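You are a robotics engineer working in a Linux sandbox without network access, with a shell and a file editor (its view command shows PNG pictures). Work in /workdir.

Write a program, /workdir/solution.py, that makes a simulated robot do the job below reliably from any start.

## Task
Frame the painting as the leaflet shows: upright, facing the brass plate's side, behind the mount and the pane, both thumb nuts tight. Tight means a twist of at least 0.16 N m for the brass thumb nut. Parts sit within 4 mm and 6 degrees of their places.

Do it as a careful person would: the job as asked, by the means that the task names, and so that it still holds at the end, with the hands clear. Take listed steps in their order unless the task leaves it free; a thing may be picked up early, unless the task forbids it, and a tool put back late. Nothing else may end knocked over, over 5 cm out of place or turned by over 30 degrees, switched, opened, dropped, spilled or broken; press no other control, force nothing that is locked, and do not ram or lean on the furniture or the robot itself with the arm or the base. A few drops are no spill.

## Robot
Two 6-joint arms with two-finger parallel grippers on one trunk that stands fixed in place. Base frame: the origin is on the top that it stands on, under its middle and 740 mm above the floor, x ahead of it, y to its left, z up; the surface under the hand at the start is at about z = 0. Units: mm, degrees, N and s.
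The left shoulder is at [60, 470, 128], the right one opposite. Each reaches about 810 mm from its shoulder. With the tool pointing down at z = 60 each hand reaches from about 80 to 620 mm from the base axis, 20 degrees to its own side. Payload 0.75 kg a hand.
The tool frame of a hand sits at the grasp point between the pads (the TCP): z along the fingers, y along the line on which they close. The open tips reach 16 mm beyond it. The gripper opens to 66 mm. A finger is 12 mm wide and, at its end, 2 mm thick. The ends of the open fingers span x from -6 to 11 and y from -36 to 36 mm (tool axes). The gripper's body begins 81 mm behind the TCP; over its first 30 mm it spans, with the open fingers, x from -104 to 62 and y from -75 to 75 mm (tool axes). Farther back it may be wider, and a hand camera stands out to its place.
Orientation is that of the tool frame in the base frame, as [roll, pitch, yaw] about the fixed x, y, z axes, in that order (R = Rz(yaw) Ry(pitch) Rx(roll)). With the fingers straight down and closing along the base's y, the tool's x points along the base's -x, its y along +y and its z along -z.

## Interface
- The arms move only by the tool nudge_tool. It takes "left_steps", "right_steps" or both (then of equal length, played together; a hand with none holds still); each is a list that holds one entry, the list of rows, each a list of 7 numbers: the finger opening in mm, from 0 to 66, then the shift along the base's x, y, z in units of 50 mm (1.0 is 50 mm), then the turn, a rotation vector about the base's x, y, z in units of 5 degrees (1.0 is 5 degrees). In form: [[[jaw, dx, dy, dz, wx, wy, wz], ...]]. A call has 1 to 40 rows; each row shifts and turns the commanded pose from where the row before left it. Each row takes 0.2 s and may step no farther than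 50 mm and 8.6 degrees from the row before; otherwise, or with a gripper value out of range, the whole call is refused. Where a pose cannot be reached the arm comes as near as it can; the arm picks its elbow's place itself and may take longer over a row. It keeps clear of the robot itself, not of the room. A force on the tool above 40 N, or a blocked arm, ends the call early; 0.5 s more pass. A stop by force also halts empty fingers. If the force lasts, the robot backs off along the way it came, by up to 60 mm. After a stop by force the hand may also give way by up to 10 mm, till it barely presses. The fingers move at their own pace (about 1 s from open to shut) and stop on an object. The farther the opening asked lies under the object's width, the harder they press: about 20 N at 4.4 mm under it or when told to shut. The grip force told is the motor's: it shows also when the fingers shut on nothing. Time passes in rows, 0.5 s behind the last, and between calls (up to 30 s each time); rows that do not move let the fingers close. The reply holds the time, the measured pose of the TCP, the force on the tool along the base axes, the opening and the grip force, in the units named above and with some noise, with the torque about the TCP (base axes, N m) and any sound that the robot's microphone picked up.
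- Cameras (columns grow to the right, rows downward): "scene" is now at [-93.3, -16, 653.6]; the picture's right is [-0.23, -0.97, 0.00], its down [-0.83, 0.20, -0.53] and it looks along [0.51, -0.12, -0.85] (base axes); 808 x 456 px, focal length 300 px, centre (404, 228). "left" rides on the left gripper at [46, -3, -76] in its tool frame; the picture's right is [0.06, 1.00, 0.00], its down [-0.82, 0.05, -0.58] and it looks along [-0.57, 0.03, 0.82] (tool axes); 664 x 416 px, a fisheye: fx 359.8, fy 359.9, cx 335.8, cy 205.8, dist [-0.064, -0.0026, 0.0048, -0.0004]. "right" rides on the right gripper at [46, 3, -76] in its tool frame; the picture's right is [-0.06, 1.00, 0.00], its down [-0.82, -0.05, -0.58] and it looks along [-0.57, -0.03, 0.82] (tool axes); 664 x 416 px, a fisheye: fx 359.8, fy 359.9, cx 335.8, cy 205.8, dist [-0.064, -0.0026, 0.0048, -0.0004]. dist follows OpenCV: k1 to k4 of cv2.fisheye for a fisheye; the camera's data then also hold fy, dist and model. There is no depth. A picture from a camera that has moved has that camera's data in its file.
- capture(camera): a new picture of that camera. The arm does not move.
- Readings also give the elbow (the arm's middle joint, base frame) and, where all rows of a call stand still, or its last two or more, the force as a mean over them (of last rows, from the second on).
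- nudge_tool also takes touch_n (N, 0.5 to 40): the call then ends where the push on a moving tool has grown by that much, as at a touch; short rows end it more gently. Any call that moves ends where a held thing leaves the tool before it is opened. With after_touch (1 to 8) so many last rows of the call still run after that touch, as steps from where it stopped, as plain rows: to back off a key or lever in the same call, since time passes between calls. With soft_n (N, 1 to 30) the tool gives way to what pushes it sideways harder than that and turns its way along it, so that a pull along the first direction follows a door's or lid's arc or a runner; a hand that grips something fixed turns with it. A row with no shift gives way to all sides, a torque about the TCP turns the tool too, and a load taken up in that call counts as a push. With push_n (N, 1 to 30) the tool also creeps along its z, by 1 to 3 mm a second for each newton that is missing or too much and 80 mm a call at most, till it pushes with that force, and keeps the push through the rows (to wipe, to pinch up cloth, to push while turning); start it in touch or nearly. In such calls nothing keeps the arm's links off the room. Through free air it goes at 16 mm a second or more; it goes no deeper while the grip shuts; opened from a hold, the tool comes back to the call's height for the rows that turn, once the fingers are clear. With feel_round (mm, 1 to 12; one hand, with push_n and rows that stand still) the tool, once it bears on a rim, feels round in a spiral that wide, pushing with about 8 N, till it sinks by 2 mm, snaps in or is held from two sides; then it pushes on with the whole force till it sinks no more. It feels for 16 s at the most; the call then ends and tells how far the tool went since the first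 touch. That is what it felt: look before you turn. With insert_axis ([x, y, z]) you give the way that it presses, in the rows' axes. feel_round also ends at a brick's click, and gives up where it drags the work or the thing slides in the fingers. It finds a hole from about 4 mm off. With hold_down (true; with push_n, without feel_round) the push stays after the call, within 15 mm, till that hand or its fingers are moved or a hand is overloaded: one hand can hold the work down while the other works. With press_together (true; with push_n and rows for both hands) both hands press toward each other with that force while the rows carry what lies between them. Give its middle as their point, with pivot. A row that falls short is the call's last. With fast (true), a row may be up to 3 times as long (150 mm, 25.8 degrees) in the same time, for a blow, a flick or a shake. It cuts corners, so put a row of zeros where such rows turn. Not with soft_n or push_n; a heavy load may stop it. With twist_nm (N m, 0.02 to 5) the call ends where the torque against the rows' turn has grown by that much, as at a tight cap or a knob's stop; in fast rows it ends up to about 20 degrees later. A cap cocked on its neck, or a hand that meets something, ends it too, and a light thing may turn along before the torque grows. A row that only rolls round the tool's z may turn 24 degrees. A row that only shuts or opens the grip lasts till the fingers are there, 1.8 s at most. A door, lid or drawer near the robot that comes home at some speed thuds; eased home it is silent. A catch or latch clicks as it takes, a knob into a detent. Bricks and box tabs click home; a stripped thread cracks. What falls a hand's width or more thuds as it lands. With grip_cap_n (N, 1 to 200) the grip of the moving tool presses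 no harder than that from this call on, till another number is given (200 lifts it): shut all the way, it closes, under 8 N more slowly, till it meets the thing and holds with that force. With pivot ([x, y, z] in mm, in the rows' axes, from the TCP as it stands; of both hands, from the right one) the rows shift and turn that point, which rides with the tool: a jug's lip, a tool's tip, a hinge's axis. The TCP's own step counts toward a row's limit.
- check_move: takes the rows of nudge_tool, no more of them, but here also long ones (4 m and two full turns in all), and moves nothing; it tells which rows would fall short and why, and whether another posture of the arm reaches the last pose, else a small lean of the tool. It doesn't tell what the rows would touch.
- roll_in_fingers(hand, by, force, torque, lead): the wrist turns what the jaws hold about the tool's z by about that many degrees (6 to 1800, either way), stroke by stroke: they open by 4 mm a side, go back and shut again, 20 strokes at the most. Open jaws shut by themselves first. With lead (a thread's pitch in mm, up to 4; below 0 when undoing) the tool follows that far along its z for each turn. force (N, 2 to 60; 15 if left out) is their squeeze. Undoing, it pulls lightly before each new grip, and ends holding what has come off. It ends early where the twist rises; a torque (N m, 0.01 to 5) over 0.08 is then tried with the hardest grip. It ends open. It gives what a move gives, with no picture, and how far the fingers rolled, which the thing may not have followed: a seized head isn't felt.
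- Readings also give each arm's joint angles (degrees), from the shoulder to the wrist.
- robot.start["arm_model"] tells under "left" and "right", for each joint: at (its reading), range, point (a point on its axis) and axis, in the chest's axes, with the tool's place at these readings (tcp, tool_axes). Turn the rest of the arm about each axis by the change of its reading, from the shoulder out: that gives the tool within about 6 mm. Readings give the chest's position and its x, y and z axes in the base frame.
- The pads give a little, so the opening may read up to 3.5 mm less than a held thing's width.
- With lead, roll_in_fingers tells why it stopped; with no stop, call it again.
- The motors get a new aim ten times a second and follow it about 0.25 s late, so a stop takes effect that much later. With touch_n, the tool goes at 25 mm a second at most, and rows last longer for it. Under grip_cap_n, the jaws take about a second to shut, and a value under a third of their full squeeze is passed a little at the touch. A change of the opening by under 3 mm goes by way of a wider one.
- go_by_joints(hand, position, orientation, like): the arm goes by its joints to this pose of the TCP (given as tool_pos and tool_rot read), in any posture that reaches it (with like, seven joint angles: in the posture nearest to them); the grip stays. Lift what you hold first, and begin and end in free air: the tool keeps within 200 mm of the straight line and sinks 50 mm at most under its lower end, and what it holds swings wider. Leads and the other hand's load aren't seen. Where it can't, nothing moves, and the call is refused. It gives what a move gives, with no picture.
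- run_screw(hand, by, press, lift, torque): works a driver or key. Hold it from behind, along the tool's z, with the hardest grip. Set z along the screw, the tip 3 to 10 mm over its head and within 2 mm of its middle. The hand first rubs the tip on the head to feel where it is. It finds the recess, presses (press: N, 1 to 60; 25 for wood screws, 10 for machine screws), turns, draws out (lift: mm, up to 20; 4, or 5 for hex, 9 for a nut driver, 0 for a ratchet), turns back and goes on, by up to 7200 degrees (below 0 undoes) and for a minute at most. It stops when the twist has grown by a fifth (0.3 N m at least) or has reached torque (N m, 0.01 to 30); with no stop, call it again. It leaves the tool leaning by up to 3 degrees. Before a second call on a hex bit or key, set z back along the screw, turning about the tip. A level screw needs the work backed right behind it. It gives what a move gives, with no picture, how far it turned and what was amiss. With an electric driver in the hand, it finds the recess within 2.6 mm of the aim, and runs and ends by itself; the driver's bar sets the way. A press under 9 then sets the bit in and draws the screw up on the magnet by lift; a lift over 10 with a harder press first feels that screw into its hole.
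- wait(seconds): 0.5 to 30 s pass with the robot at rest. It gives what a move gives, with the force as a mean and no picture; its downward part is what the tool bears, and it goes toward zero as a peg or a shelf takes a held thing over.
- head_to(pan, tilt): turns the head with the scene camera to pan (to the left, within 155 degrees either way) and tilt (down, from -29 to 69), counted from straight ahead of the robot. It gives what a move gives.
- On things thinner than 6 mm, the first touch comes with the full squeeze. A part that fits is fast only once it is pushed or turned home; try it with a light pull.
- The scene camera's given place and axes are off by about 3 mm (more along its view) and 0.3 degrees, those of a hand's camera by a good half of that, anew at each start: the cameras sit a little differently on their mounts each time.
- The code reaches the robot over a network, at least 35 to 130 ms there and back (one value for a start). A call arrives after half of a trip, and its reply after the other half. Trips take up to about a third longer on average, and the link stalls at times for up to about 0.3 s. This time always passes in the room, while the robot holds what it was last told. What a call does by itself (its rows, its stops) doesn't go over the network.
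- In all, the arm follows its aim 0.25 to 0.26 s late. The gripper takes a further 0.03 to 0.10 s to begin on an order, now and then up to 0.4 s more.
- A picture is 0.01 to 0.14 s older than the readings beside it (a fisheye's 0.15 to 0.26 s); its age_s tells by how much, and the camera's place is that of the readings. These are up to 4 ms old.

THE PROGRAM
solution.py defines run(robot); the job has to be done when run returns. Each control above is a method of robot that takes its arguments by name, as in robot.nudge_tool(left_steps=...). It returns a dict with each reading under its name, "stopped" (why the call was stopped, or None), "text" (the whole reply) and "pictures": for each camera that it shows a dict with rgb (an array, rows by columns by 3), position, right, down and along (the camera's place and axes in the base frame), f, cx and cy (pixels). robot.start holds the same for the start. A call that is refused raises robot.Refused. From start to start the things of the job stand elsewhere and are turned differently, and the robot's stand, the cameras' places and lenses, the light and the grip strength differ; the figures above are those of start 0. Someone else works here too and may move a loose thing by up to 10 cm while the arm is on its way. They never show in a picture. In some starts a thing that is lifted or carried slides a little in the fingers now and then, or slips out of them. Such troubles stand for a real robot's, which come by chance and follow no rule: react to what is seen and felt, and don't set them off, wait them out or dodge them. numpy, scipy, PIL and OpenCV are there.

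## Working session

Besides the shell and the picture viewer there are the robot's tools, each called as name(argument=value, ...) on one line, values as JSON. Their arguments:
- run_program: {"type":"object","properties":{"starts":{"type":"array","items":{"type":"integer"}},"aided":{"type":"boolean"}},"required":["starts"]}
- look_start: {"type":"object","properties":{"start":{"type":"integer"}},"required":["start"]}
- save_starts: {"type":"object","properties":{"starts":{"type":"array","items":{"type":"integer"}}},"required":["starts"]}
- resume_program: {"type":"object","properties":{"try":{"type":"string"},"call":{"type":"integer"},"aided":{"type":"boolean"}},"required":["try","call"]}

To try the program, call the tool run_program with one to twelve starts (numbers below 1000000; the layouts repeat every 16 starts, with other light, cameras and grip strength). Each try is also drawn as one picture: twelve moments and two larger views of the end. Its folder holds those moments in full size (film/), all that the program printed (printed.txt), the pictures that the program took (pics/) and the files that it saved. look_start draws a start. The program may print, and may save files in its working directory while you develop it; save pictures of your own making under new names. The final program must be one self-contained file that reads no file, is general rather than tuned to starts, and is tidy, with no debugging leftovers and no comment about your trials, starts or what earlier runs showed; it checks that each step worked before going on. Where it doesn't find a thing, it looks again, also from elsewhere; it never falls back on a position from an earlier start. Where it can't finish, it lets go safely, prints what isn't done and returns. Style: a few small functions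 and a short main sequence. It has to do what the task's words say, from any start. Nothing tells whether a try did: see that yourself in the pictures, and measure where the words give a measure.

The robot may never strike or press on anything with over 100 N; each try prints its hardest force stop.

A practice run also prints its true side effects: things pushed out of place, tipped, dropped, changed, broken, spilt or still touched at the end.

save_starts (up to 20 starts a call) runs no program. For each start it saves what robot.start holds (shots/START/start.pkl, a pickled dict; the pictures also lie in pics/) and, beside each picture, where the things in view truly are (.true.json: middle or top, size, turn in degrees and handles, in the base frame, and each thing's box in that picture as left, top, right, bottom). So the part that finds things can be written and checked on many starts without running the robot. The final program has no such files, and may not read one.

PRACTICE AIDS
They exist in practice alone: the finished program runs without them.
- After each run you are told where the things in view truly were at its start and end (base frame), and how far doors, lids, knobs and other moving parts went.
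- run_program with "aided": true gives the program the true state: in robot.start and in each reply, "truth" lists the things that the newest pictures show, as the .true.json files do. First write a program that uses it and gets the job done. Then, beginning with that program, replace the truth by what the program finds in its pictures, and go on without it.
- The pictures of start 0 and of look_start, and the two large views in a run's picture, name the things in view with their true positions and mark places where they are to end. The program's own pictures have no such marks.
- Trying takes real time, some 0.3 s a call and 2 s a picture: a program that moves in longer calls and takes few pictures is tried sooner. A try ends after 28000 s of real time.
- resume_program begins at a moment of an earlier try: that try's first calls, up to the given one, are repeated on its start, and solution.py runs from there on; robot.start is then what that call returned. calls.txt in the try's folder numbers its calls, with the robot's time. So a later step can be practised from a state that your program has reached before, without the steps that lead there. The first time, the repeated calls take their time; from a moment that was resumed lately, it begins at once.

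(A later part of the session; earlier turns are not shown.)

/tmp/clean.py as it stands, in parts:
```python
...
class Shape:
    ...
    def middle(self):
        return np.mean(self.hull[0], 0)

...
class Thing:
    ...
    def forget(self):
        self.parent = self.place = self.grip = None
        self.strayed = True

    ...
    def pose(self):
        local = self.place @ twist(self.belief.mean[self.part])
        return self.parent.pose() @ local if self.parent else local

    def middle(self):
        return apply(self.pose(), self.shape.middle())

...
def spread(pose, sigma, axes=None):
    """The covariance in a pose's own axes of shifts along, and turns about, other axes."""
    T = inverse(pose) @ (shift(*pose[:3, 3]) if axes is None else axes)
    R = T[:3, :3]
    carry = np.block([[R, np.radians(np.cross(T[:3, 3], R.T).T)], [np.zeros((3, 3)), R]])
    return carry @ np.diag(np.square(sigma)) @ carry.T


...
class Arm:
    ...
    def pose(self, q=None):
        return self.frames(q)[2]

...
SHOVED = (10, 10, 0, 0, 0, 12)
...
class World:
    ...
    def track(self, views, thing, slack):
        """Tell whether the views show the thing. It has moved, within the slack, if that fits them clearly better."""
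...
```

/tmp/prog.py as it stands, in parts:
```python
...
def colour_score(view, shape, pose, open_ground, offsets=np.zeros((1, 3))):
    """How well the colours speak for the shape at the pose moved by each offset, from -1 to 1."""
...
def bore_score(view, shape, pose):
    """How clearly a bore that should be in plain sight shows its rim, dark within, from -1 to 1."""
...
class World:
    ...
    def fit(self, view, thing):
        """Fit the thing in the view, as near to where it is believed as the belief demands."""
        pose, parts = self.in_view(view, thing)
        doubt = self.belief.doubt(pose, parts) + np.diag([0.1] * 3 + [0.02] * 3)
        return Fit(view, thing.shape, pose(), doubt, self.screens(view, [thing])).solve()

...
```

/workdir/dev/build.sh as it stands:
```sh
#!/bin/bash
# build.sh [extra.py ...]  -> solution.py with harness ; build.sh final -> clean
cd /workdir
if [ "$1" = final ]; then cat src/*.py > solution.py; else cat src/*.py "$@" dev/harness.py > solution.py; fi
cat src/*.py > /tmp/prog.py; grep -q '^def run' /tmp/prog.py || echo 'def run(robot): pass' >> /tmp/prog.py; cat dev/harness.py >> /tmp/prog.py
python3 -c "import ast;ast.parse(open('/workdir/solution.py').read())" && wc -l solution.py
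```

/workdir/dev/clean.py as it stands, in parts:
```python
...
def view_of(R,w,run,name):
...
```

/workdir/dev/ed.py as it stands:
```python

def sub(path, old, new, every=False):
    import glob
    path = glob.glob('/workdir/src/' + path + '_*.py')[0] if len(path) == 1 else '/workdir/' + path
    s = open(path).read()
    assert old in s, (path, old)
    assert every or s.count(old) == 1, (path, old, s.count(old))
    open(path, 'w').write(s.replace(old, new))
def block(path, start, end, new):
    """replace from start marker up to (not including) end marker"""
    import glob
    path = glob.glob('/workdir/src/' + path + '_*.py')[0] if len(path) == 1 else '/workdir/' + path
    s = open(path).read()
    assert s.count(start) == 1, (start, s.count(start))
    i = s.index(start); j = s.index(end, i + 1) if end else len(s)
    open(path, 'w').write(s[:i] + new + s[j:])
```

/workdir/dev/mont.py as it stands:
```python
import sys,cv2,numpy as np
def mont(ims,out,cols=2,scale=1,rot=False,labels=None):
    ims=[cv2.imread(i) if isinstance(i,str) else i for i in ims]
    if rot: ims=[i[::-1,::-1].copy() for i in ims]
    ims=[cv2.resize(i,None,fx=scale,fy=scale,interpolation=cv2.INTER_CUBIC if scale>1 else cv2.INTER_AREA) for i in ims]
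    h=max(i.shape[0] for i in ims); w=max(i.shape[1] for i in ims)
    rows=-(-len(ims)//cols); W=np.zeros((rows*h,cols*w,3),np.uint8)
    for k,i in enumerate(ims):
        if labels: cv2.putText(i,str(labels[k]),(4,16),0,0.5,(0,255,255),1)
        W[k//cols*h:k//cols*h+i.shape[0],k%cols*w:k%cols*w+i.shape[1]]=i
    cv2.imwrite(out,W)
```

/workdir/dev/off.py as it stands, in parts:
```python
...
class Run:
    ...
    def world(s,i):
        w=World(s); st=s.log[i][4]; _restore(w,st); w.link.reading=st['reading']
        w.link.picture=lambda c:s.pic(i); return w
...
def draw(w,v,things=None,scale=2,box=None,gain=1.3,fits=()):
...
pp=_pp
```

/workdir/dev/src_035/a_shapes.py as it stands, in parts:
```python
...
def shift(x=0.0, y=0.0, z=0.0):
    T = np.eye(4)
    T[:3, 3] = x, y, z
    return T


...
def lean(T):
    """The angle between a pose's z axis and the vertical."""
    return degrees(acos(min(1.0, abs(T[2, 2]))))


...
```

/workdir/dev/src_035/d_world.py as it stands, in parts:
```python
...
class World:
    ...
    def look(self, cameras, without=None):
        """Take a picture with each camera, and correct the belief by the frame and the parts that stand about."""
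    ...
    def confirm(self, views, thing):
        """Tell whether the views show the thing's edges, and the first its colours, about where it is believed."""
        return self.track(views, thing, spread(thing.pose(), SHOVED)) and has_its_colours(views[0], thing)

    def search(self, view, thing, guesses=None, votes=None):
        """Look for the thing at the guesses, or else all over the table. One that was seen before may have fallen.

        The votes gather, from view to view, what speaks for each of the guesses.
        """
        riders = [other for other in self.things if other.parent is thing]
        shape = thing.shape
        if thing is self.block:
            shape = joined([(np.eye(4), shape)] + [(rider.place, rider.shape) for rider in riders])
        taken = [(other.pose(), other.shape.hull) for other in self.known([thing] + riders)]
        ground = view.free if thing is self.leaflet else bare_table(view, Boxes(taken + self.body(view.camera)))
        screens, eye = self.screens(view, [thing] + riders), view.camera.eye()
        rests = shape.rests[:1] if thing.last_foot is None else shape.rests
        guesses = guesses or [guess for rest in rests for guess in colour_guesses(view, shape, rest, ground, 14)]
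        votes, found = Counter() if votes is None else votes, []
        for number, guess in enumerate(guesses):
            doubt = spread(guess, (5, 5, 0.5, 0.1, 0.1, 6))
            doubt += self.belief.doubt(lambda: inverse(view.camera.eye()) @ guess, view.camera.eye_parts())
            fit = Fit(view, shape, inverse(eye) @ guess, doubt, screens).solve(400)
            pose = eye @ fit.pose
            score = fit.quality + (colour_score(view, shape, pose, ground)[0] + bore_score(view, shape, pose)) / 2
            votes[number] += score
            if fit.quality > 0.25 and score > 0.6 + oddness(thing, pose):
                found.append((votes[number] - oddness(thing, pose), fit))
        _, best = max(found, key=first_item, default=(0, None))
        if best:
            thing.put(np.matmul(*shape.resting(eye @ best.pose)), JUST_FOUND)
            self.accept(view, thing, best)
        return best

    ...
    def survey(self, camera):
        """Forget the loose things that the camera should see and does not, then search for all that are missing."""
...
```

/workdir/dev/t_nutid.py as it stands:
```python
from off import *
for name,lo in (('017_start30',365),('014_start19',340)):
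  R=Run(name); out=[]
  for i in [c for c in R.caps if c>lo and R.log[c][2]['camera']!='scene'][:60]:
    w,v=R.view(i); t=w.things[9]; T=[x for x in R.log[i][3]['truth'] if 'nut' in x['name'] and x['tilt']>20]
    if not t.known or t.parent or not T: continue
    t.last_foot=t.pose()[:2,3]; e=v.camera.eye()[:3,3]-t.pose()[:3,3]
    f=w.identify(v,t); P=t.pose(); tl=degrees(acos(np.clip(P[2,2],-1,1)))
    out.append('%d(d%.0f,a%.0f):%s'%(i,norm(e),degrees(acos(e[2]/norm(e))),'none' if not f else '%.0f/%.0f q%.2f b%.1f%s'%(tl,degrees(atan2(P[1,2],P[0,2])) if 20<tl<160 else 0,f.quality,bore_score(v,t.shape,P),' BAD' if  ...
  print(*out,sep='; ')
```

```bash
cd /workdir/dev && nproc && (python3 t_ident.py '030_*' > /tmp/id_old.txt 2>&1 & python3 t_nutid.py > /tmp/nid_old.txt 2>&1 & python3 t_ident.py '02[2345]_*' > /tmp/id2_old.txt 2>&1 & wait) 
python3 - <<'E'
from ed import *
sub('d', """            score = fit.quality + (colour_score(view, shape, pose, ground)[0] + bore_score(view, shape, pose)) / 2
""", """            score = fit.quality * (1 + 0.7 * bore_score(view, shape, pose))
            score += colour_score(view, shape, pose, ground)[0] / 2
""")
E
./build.sh; (python3 t_ident.py '030_*' > /tmp/id_new.txt 2>&1 & python3 t_nutid.py > /tmp/nid_new.txt 2>&1 & python3 t_ident.py '02[2345]_*' > /tmp/id2_new.txt 2>&1 & wait); for f in id id2 nid; do echo "== $f old: BAD $(grep -o BAD /tmp/${f}_old.txt | wc -l) none $(grep -o none /tmp/${f}_old.txt | wc -l); new: BAD $(grep -o BAD /tmp/${f}_new.txt | wc -l) none $(grep -o none /tmp/${f}_new.txt | wc -l)"; done; head -4 /tmp/id_new.txt; diff /tmp/id_old.txt /tmp/id_new.txt | head -12; cat /tmp/nid_old.txt /tmp/nid_new.txt | cut -c1-700
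```

```text
2
2032 solution.py
Still running in the background as job /tmp/bash_jobs.1000/4c2ad49f0995 (pid 12379).
```

```bash
cat /tmp/bash_jobs.1000/4c2ad49f0995/stdout | cut -c1-600; cat /tmp/bash_jobs.1000/4c2ad49f0995/stderr; diff /tmp/id2_old.txt /tmp/id2_new.txt | cut -c1-300 | head -20
```

```text
2
2032 solution.py
== id old: BAD 2 none 1; new: BAD 2 none 1
== id2 old: BAD 1 none 2; new: BAD 1 none 2
== nid old: BAD 7 none 0; new: BAD 7 none 0
030_start238 s0.59/1.0 s0.53/1.0 BAD84 s0.68/1.0 t[m0.22 b0.0]0.64/0.0 t[m0.34 b0.0]0.78/0.0 t[m0.27 b0.0]0.73/0.0
030_start239 s0.63/1.0 s0.70/1.0 t[m0.17 b0.0]0.61/0.0 t[m0.13 b0.0]0.58/0.0 t[m0.36 b0.0]0.76/0.0
030_start240 s0.80/1.0 s0.49/1.0 t[m0.25 b0.0]0.67/0.0 t[m0.29 b0.0]0.69/0.0 t[m0.26 b0.0]0.70/0.0
030_start241 s0.73/1.0 s0.59/1.0 t[m0.27 b0.0]0.73/0.0 t[m0.29 b0.0]0.74/0.0 t[m0.30 b0.0]0.74/0.0 t[m0.31 b0.0]0.74/0.0
9c9
< 030_start246 s0.65/1.0 s0.58/1.0 t[m0.25 b0.0]0.68/0.0 t[m0.30 b0.0]0.75/0.0 t[m0.30 b0.0]0.68/0.0
---
> 030_start246 s0.66/1.0 s0.58/1.0 t[m0.25 b0.0]0.68/0.0 t[m0.30 b0.0]0.75/0.0 t[m0.30 b0.0]0.68/0.0
369(d235,a27):180/0 q0.69 b1.0; 372(d140,a18):180/0 q0.57 b1.0; 374(d119,a21):180/0 q0.55 b1.0; 394(d233,a27):180/0 q0.61 b1.0; 397(d144,a72):0/0 q0.66 b0.0 BAD; 403(d156,a17):180/0 q0.58 b1.0; 409(d232,a27):180/0 q0.63 b1.0; 413(d138,a23):180/0 q0.73 b1.0; 415(d117,a21):180/0 q0.69 b1.0; 432(d154,a17):125/97 q0.69 b1.0; 438(d237,a24):125/100 q0.69 b0.0; 441(d140,a35):125/97 q0.68 b0.0; 448(d154,a17):125/96 q0.73 b1.0; 454(d240,a26):90/108 q0.68 b0.0 BAD; 458(d148,a23):90/90 q0.70 b0.0 BAD; 463(d237,a24):125/88 q0.50 b0.7; 467(d148,a1):125/97 q0.57 b1.0; 473(d243,a28):90/129 q0.67 b0.0 BAD; 47
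352(d154,a3):180/0 q0.78 b1.0; 381(d155,a3):180/0 q0.75 b1.0; 410(d154,a3):180/0 q0.78 b1.0; 439(d154,a3):180/0 q0.78 b1.0; 468(d154,a3):180/0 q0.78 b1.0; 497(d153,a3):180/0 q0.77 b1.0; 526(d154,a3):180/0 q0.77 b1.0
369(d235,a27):180/0 q0.69 b1.0; 372(d140,a18):180/0 q0.57 b1.0; 374(d119,a21):180/0 q0.55 b1.0; 394(d233,a27):180/0 q0.61 b1.0; 397(d144,a72):0/0 q0.66 b0.0 BAD; 403(d156,a17):180/0 q0.58 b1.0; 409(d232,a27):180/0 q0.63 b1.0; 413(d138,a23):180/0 q0.73 b1.0; 415(d117,a21):180/0 q0.69 b1.0; 432(d154,a17):125/97 q0.69 b1.0; 438(d237,a24):125/100 q0.69 b0.0; 441(d140,a35):125/97 q0.68 b0.0; 448(d154,a17):125/96 q0.73 b1.0; 454(d240,a26):90/108 q0.68 b0.0 BAD; 458(d148,a23):90/90 q0.70 b0.0 BAD; 463(d237,a24):125/88 q0.50 b0.7; 467(d148,a1):125/97 q0.57 b1.0; 473(d243,a28):90/129 q0.67 b0.0 BAD; 47
352(d154,a3):180/0 q0.78 b1.0; 381(d155,a3):180/0 q0.75 b1.0; 410(d154,a3):180/0 q0.78 b1.0; 439(d154,a3):180/0 q0.78 b1.0; 468(d154,a3):180/0 q0.78 b1.0; 497(d153,a3):180/0 q0.77 b1.0; 526(d154,a3):180/0 q0.77 b1.0
1c1
< 022_start30 t[m0.32 b0.0]0.76/0.0 t[m0.15 b0.0]0.67/0.0 t[m-0.26 b1.0]0.50/1.0 t[m-0.38 b1.0]0.55/1.0 t[m-0.57 b1.0]0.77/1.0 t[m-0.17 b0.0]0.75/0.0 t[m-0.26 b0.0]0.78/0.0 t[m0.19 b0.0]0.67/0.0 t[m0.25 b0.0]0.69/0.0
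---
> 022_start30 t[m0.32 b0.0]0.76/0.0 t[m0.15 b0.0]0.67/0.0 t[m-0.11 b1.0]0.50/1.0 t[m-0.27 b1.0]0.55/1.0 t[m-0.61 b1.0]0.77/1.0 t[m-0.17 b0.0]0.75/0.0 t[m-0.26 b0.0]0.78/0.0 t[m0.19 b0.0]0.67/0.0 t[m0.25 b0.0]0.69/0.0
3c3
< 024_start19 t[m-0.33 b1.0]0.74/1.0 t[m-0.47 b1.0]0.70/1.0 t[m0.01 b0.0]0.62/0.0 t[m-0.02 b0.0]0.68/0.0 t[m0.31 b0.0]0.68/0.0
---
> 024_start19 t[m-0.35 b1.0]0.74/1.0 t[m-0.45 b1.0]0.70/1.0 t[m0.01 b0.0]0.62/0.0 t[m-0.02 b0.0]0.68/0.0 t[m0.31 b0.0]0.68/0.0
```

```bash
cd /workdir && cp dev/src_035/d_world.py src/d_world.py && cd dev && python3 - <<'E'
from ed import *
sub('d', """        guesses = guesses or [guess""", """        trust = 1 if guesses else 0.3  # among guesses all over the table, a groove may pass for a bore
        guesses = guesses or [guess""")
sub('d', """            score = fit.quality + (colour_score(view, shape, pose, ground)[0] + bore_score(view, shape, pose)) / 2
""", """            bore = min(bore_score(view, shape, pose), trust)
            score = fit.quality + (colour_score(view, shape, pose, ground)[0] + bore) / 2
""")
E
./build.sh; cat > t_318.py <<'E'
from clean import *
R=Run('036_start318'); run='035_start318'
ims=[]
for a,b,foot in (('103_scene','105_right',(180,-235)),('113_scene','115_right',(180,-235)),('123_scene','125_right',(180,-235)),('156_scene','158_right',(130,-20)),('167_scene','169_right',(130,-84)),('186_scene','188_right',(130,-84)),('213_scene','215_right',(130,-84))):
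    w=R.world(70); t=[s for s in w.sides if s.parent is None][0]; t.forget(); t.last_foot=np.array(foot,float)
    v=view_of(R,w,run,a); w.survey(w.head); print(a,pp(t.pose()),t.middle(), 'rail',pp(w.rail.pose()))
    v=view_of(R,w,run,b); w.look([v.camera],t); f=w.search(v,t); print('   ',f and f.quality,pp(t.pose()),t.middle())
    ims.append(draw(w,v,None,1))
    if a<'130':
        v=view_of(R,w,run,'%d_right'%(int(b[:3])+4)); w.look([v.camera],t); r=w.confirm([v],t); print('   confirm',r,w.fit(v,t).quality,pp(t.pose())); ims.append(draw(w,v,None,1))
mont(ims[:6],'/tmp/a.png',2)
E
python3 t_318.py
```

```text
2033 solution.py
103_scene [192.2 -241.6 17.0 | 90.0 -0.0 44.6] [ 225.82 -281.5    17.  ] rail [293.8 -253.5 -0.7 | 0.0 -0.1 160.5]
    0.4208615153592417 [190.4 -236.4 17.0 | 90.0 0.0 47.0] [ 225.71 -274.78   16.94]
   confirm False 0.249540871674173 [190.3 -236.3 16.9 | 90.0 0.0 46.9]
113_scene [191.4 -242.4 8.5 | -21.2 90.0 -68.3] [ 226.83 -280.41   12.51] rail [293.8 -253.5 -0.7 | 0.0 -0.1 160.5]
    0.4519386521317461 [187.9 -241.3 16.5 | 99.8 -90.0 38.3] [ 226.58 -276.08   12.46]
   confirm False 0.14529666990958162 [187.8 -241.3 16.5 | 99.5 -90.0 38.6]
123_scene [192.4 -241.4 17.0 | 90.0 -0.0 44.5] [ 225.95 -281.29   16.99] rail [293.8 -253.5 -0.7 | 0.0 -0.1 160.5]
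    0.4793090910108214 [188.5 -240.5 16.4 | -155.2 -90.0 -72.0] [ 223.9  -278.59   12.42]
   confirm True 0.5608293538385879 [186.0 -238.7 16.5 | -165.4 -90.0 -59.1]
156_scene [131.9 -6.5 16.5 | -164.5 -90.0 -107.2] [130.29 -58.48  12.47] rail [293.8 -253.5 -0.7 | 0.0 -0.1 160.5]
    0.794846640153805 [131.1 -7.1 8.4 | -155.1 90.0 113.4] [129.78 -59.06  12.44]
167_scene [128.9 -110.4 16.5 | 95.4 -90.0 173.3] [130.06 -58.45  12.48] rail [293.8 -253.5 -0.7 | 0.0 -0.1 160.5]
    0.8098611374786426 [128.3 -111.1 8.5 | 120.6 90.0 -150.9] [129.69 -59.15  12.46]
186_scene [128.9 -110.4 16.5 | 97.2 -90.0 171.5] [130.07 -58.45  12.48] rail [293.8 -253.5 -0.7 | 0.0 -0.1 160.5]
    0.7950758088265462 [128.3 -111.2 8.5 | 112.7 90.0 -158.8] [129.7  -59.17  12.47]
213_scene [128.9 -110.4 16.5 | 93.8 -90.0 175.0] [130.07 -58.44  12.48] rail [293.8 -253.5 -0.7 | 0.0 -0.1 160.5]
    0.7952406219640087 [128.3 -111.2 8.5 | 131.3 90.0 -140.2] [129.68 -59.17  12.44]
```

View /tmp/a.png

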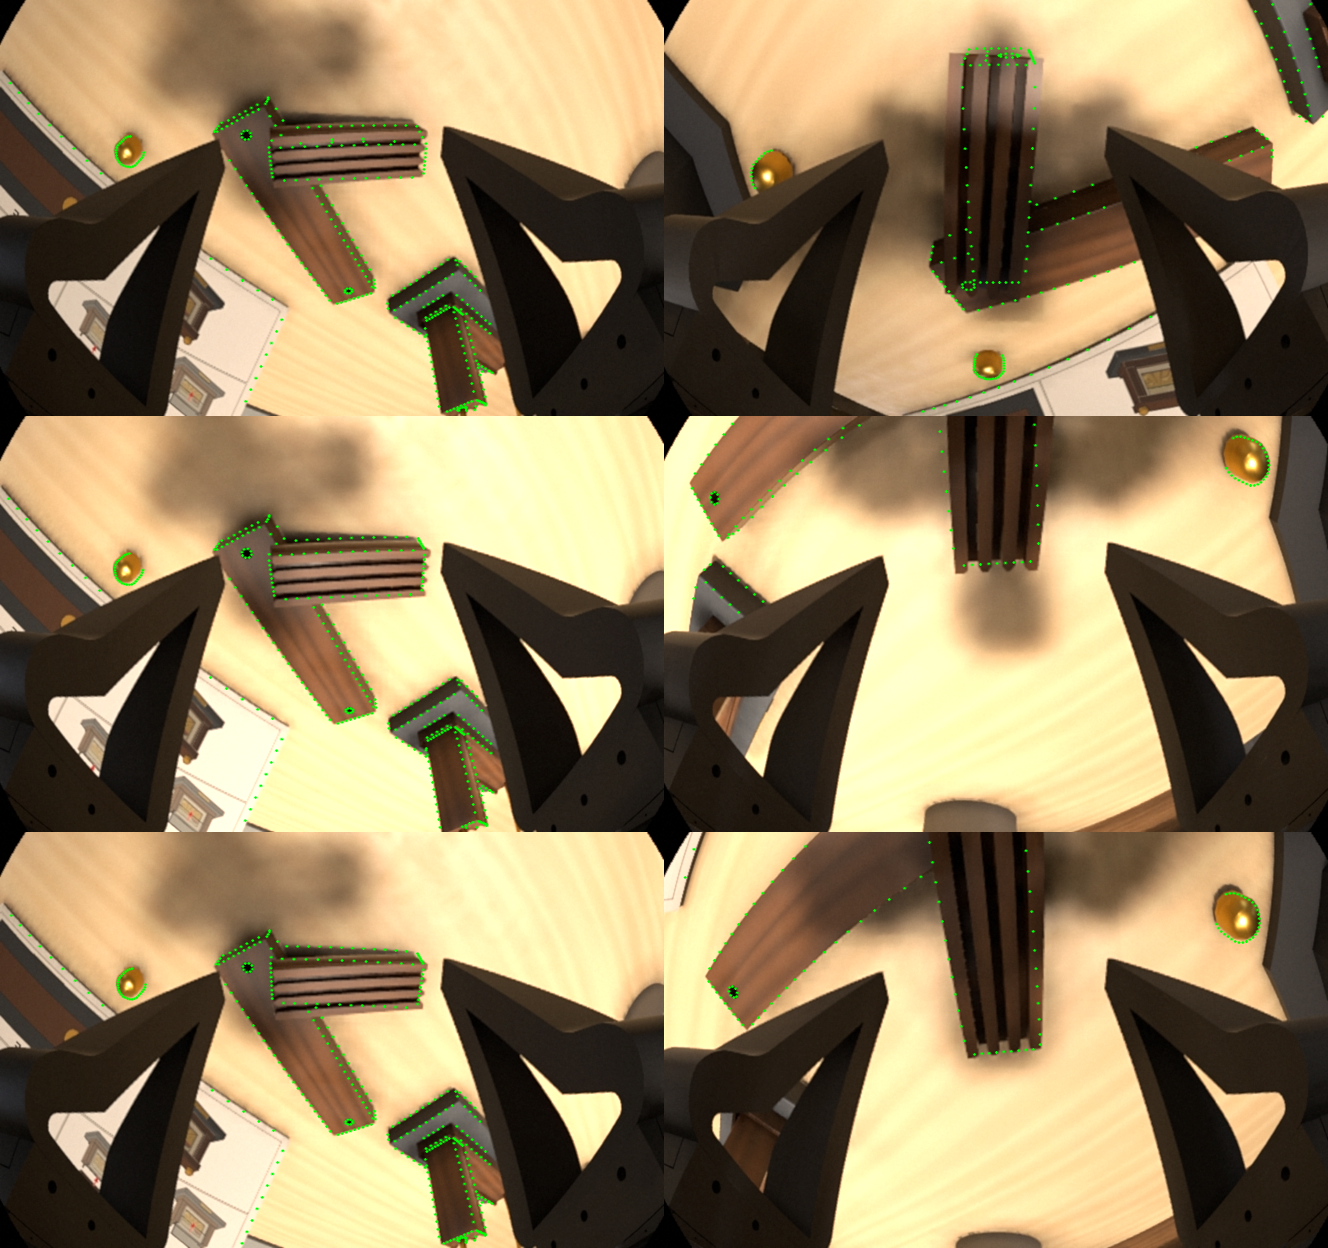

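```bash
cd /workdir/dev && ls ../runs/035_start318/pics | grep png | awk -F_ '$1>=250 && $1<=345' | tr '\n' ' '; python3 -c "
from mont import *
def c(n,b,g=1.8):
    im=cv2.imread('../runs/035_start318/pics/%s.png'%n)[b[1]:b[3],b[0]:b[2]]; im=(255*(im/255.)**0.55).astype(np.uint8); return cv2.resize(im,(420,280),interpolation=cv2.INTER_CUBIC)
L=[('105_right',(250,90,440,210)),('109_right',(260,20,410,120)),('109_right',(250,240,400,340)),('119_right',(260,90,410,190)),('137_right',(250,240,430,360)),('163_left',(180,0,390,120))]
mont([c(*x) for x in L],'/tmp/a.png',3,labels=[x[0] for x in L])"
```

```text
253_scene.png 255_right.png 257_right.png 262_right.png 263_scene.png 268_left.png 269_right.png 271_left.png 272_right.png 276_left.png 277_right.png 279_left.png 280_right.png 289_left.png 290_right.png 292_left.png 293_right.png 295_left.png 296_right.png 298_left.png 300_left.png 302_left.png 304_left.png 306_left.png 309_left.png 310_right.png 315_scene.png 317_left.png 318_scene.png 320_left.png 321_scene.png 325_left.png 326_scene.png 329_right.png 330_left.png 332_right.png 333_left.png 335_right.png 336_left.png 338_right.png 340_right.png 342_right.png 344_right.png 
```

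View /tmp/a.png

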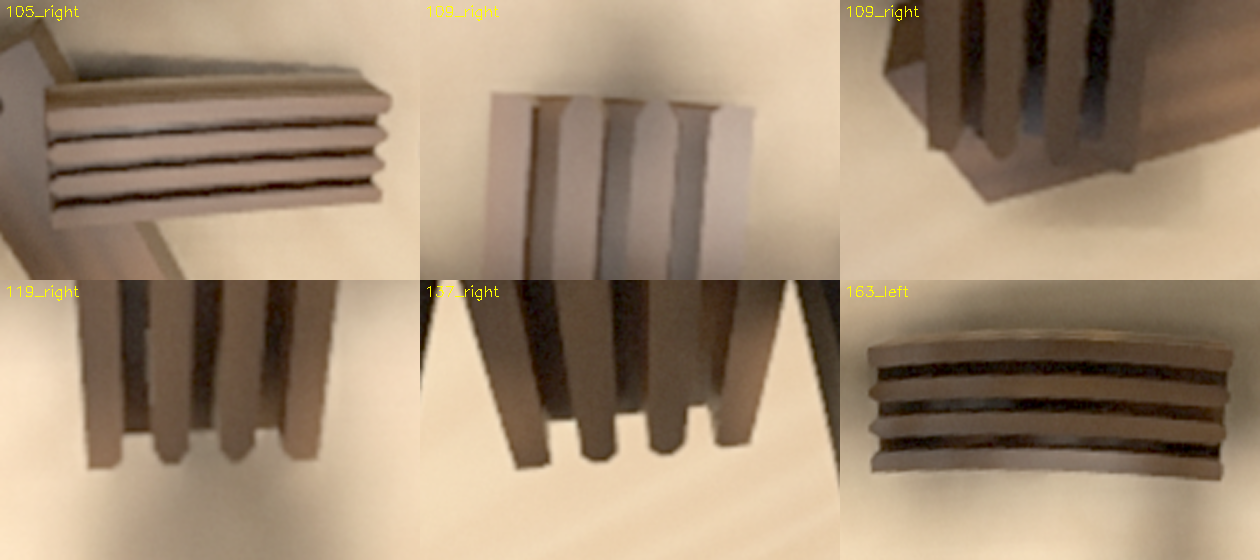

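```bash
cd /workdir/dev && cat > t_318b.py <<'E'
from clean import *
R=Run('036_start318'); run='035_start318'
ims=[]
for a,b,c,foot in (('103_scene','105_right','109_right',(180,-235)),('113_scene','115_right','119_right',(180,-235)),('113_scene','115_right','109_right',(180,-235)),('123_scene','125_right','129_right',(180,-235)),('222_scene','224_right','228_right',(130,-84))):
  for S in (SHOVED,(10,10,6,7,7,12),(5,5,6,7,7,5)):
    w=R.world(70); t=[s for s in w.sides if s.parent is None][0]; t.forget(); t.last_foot=np.array(foot,float)
    v=view_of(R,w,run,a); w.survey(w.head)
    v=view_of(R,w,run,b); w.look([v.camera],t); f=w.search(v,t)
    sl=lambda:spread(t.pose(),S,shift(*t.middle()))
    if S is not SHOVED: w.track([v],t,sl())
    q1=w.fit(v,t).quality; m1=t.middle(); l1=lean(t.pose())
    v=view_of(R,w,run,c); w.look([v.camera],t); r=w.track([v],t,sl()); print(b,c,S,'q%.2f'%f.quality,'-> %.2f'%q1,m1,'%.0f'%l1,'confirm',r,'%.2f'%w.fit(v,t).quality,t.middle(),'%.0f'%lean(t.pose()))
E
python3 t_318b.py; grep -n "^def lean\|^def is_upright" -A3 ../src/a_shapes.py; grep -n "def resting" -A12 ../src/a_shapes.py
```

```text
105_right 109_right (10, 10, 0, 0, 0, 12) q0.42 -> 0.43 [ 225.71 -274.78   16.94] 90 confirm False 0.25 [ 225.54 -274.68   16.94] 90
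105_right 109_right (10, 10, 6, 7, 7, 12) q0.42 -> 0.43 [ 225.74 -274.76   16.9 ] 90 confirm True 0.79 [ 224.4  -279.16    8.47] 79
105_right 109_right (5, 5, 6, 7, 7, 5) q0.42 -> 0.59 [ 226.14 -276.96   10.36] 84 confirm True 0.73 [ 223.01 -280.7     7.87] 79
115_right 119_right (10, 10, 0, 0, 0, 12) q0.45 -> 0.45 [ 226.58 -276.08   12.46] 90 confirm False 0.15 [ 226.48 -276.1    12.46] 90
115_right 119_right (10, 10, 6, 7, 7, 12) q0.45 -> 0.58 [ 226.59 -271.83    3.  ] 81 confirm True 0.62 [ 216.1 -274.9    1.6] 76
115_right 119_right (5, 5, 6, 7, 7, 5) q0.45 -> 0.55 [ 225.37 -277.18   11.78] 85 confirm True 0.53 [ 221.56 -274.25    4.36] 77
115_right 109_right (10, 10, 0, 0, 0, 12) q0.45 -> 0.45 [ 226.58 -276.08   12.46] 90 confirm False 0.21 [ 226.43 -275.98   12.44] 90
115_right 109_right (10, 10, 6, 7, 7, 12) q0.45 -> 0.58 [ 226.59 -271.83    3.  ] 81 confirm True 0.69 [ 222.65 -283.08   -0.61] 79
115_right 109_right (5, 5, 6, 7, 7, 5) q0.45 -> 0.55 [ 225.37 -277.18   11.78] 85 confirm True 0.68 [ 226.62 -278.87    1.94] 79
125_right 129_right (10, 10, 0, 0, 0, 12) q0.48 -> 0.48 [ 223.9  -278.59   12.42] 90 confirm True 0.56 [ 223.04 -275.1    12.45] 90
125_right 129_right (10, 10, 6, 7, 7, 12) q0.48 -> 0.58 [ 224.61 -277.91   12.88] 83 confirm True 0.61 [ 219.8  -271.      4.84] 78
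125_right 129_right (5, 5, 6, 7, 7, 5) q0.48 -> 0.60 [ 224.85 -277.85   12.58] 83 confirm True 0.67 [ 223.25 -280.48   25.82] 78
224_right 228_right (10, 10, 0, 0, 0, 12) q0.80 -> 0.81 [129.68 -59.06  12.44] 90 confirm True 0.73 [129.63 -59.31  12.52] 90
224_right 228_right (10, 10, 6, 7, 7, 12) q0.80 -> 0.81 [129.68 -59.04  12.41] 90 confirm True 0.76 [128.74 -59.45  13.5 ] 90
224_right 228_right (5, 5, 6, 7, 7, 5) q0.80 -> 0.81 [129.68 -59.04  12.41] 90 confirm True 0.76 [128.75 -59.45  13.49] 90
71:def lean(T):
72-    """The angle between a pose's z axis and the vertical."""
73-    return degrees(acos(min(1.0, abs(T[2, 2]))))
74-
--
76:def is_upright(T):
77-    return T[2, 2] > 0.7
78-
79-
214:    def resting(self, pose):
215-        """The spot on the table and the rest that together come nearest to the pose."""
216-        rest = max(self.rests, key=lambda rest: rest[2, :3] @ pose[2, :3])
217-        return level(pose @ inverse(rest)), rest
218-
219-    def headings(self, rest, step):
220-        """The turns about the vertical that make a difference in the rest."""
221-        return [0] if self.dome is not None and lean(rest) < 45 else range(0, 360, step)
222-
223-    def samples(self, eye, pixel):
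224-        """The edge points as seen from the eye: place, direction and the two face vectors."""
225-        found = [self.edges]
226-        if len(self.bars):
```

```bash
cd /workdir && dev/build.sh final && awk 'length>120' solution.py | wc -l && diff -r src dev/src_035; rm -rf dev/src_037 && cp -r src dev/src_037
```

```text
1942 solution.py
0
diff -r src/d_world.py dev/src_035/d_world.py
109d108
<         trust = 1 if guesses else 0.3  # among guesses all over the table, a groove may pass for a bore
117,118c116
<             bore = min(bore_score(view, shape, pose), trust)
<             score = fit.quality + (colour_score(view, shape, pose, ground)[0] + bore) / 2
---
>             score = fit.quality + (colour_score(view, shape, pose, ground)[0] + bore_score(view, shape, pose)) / 2
```

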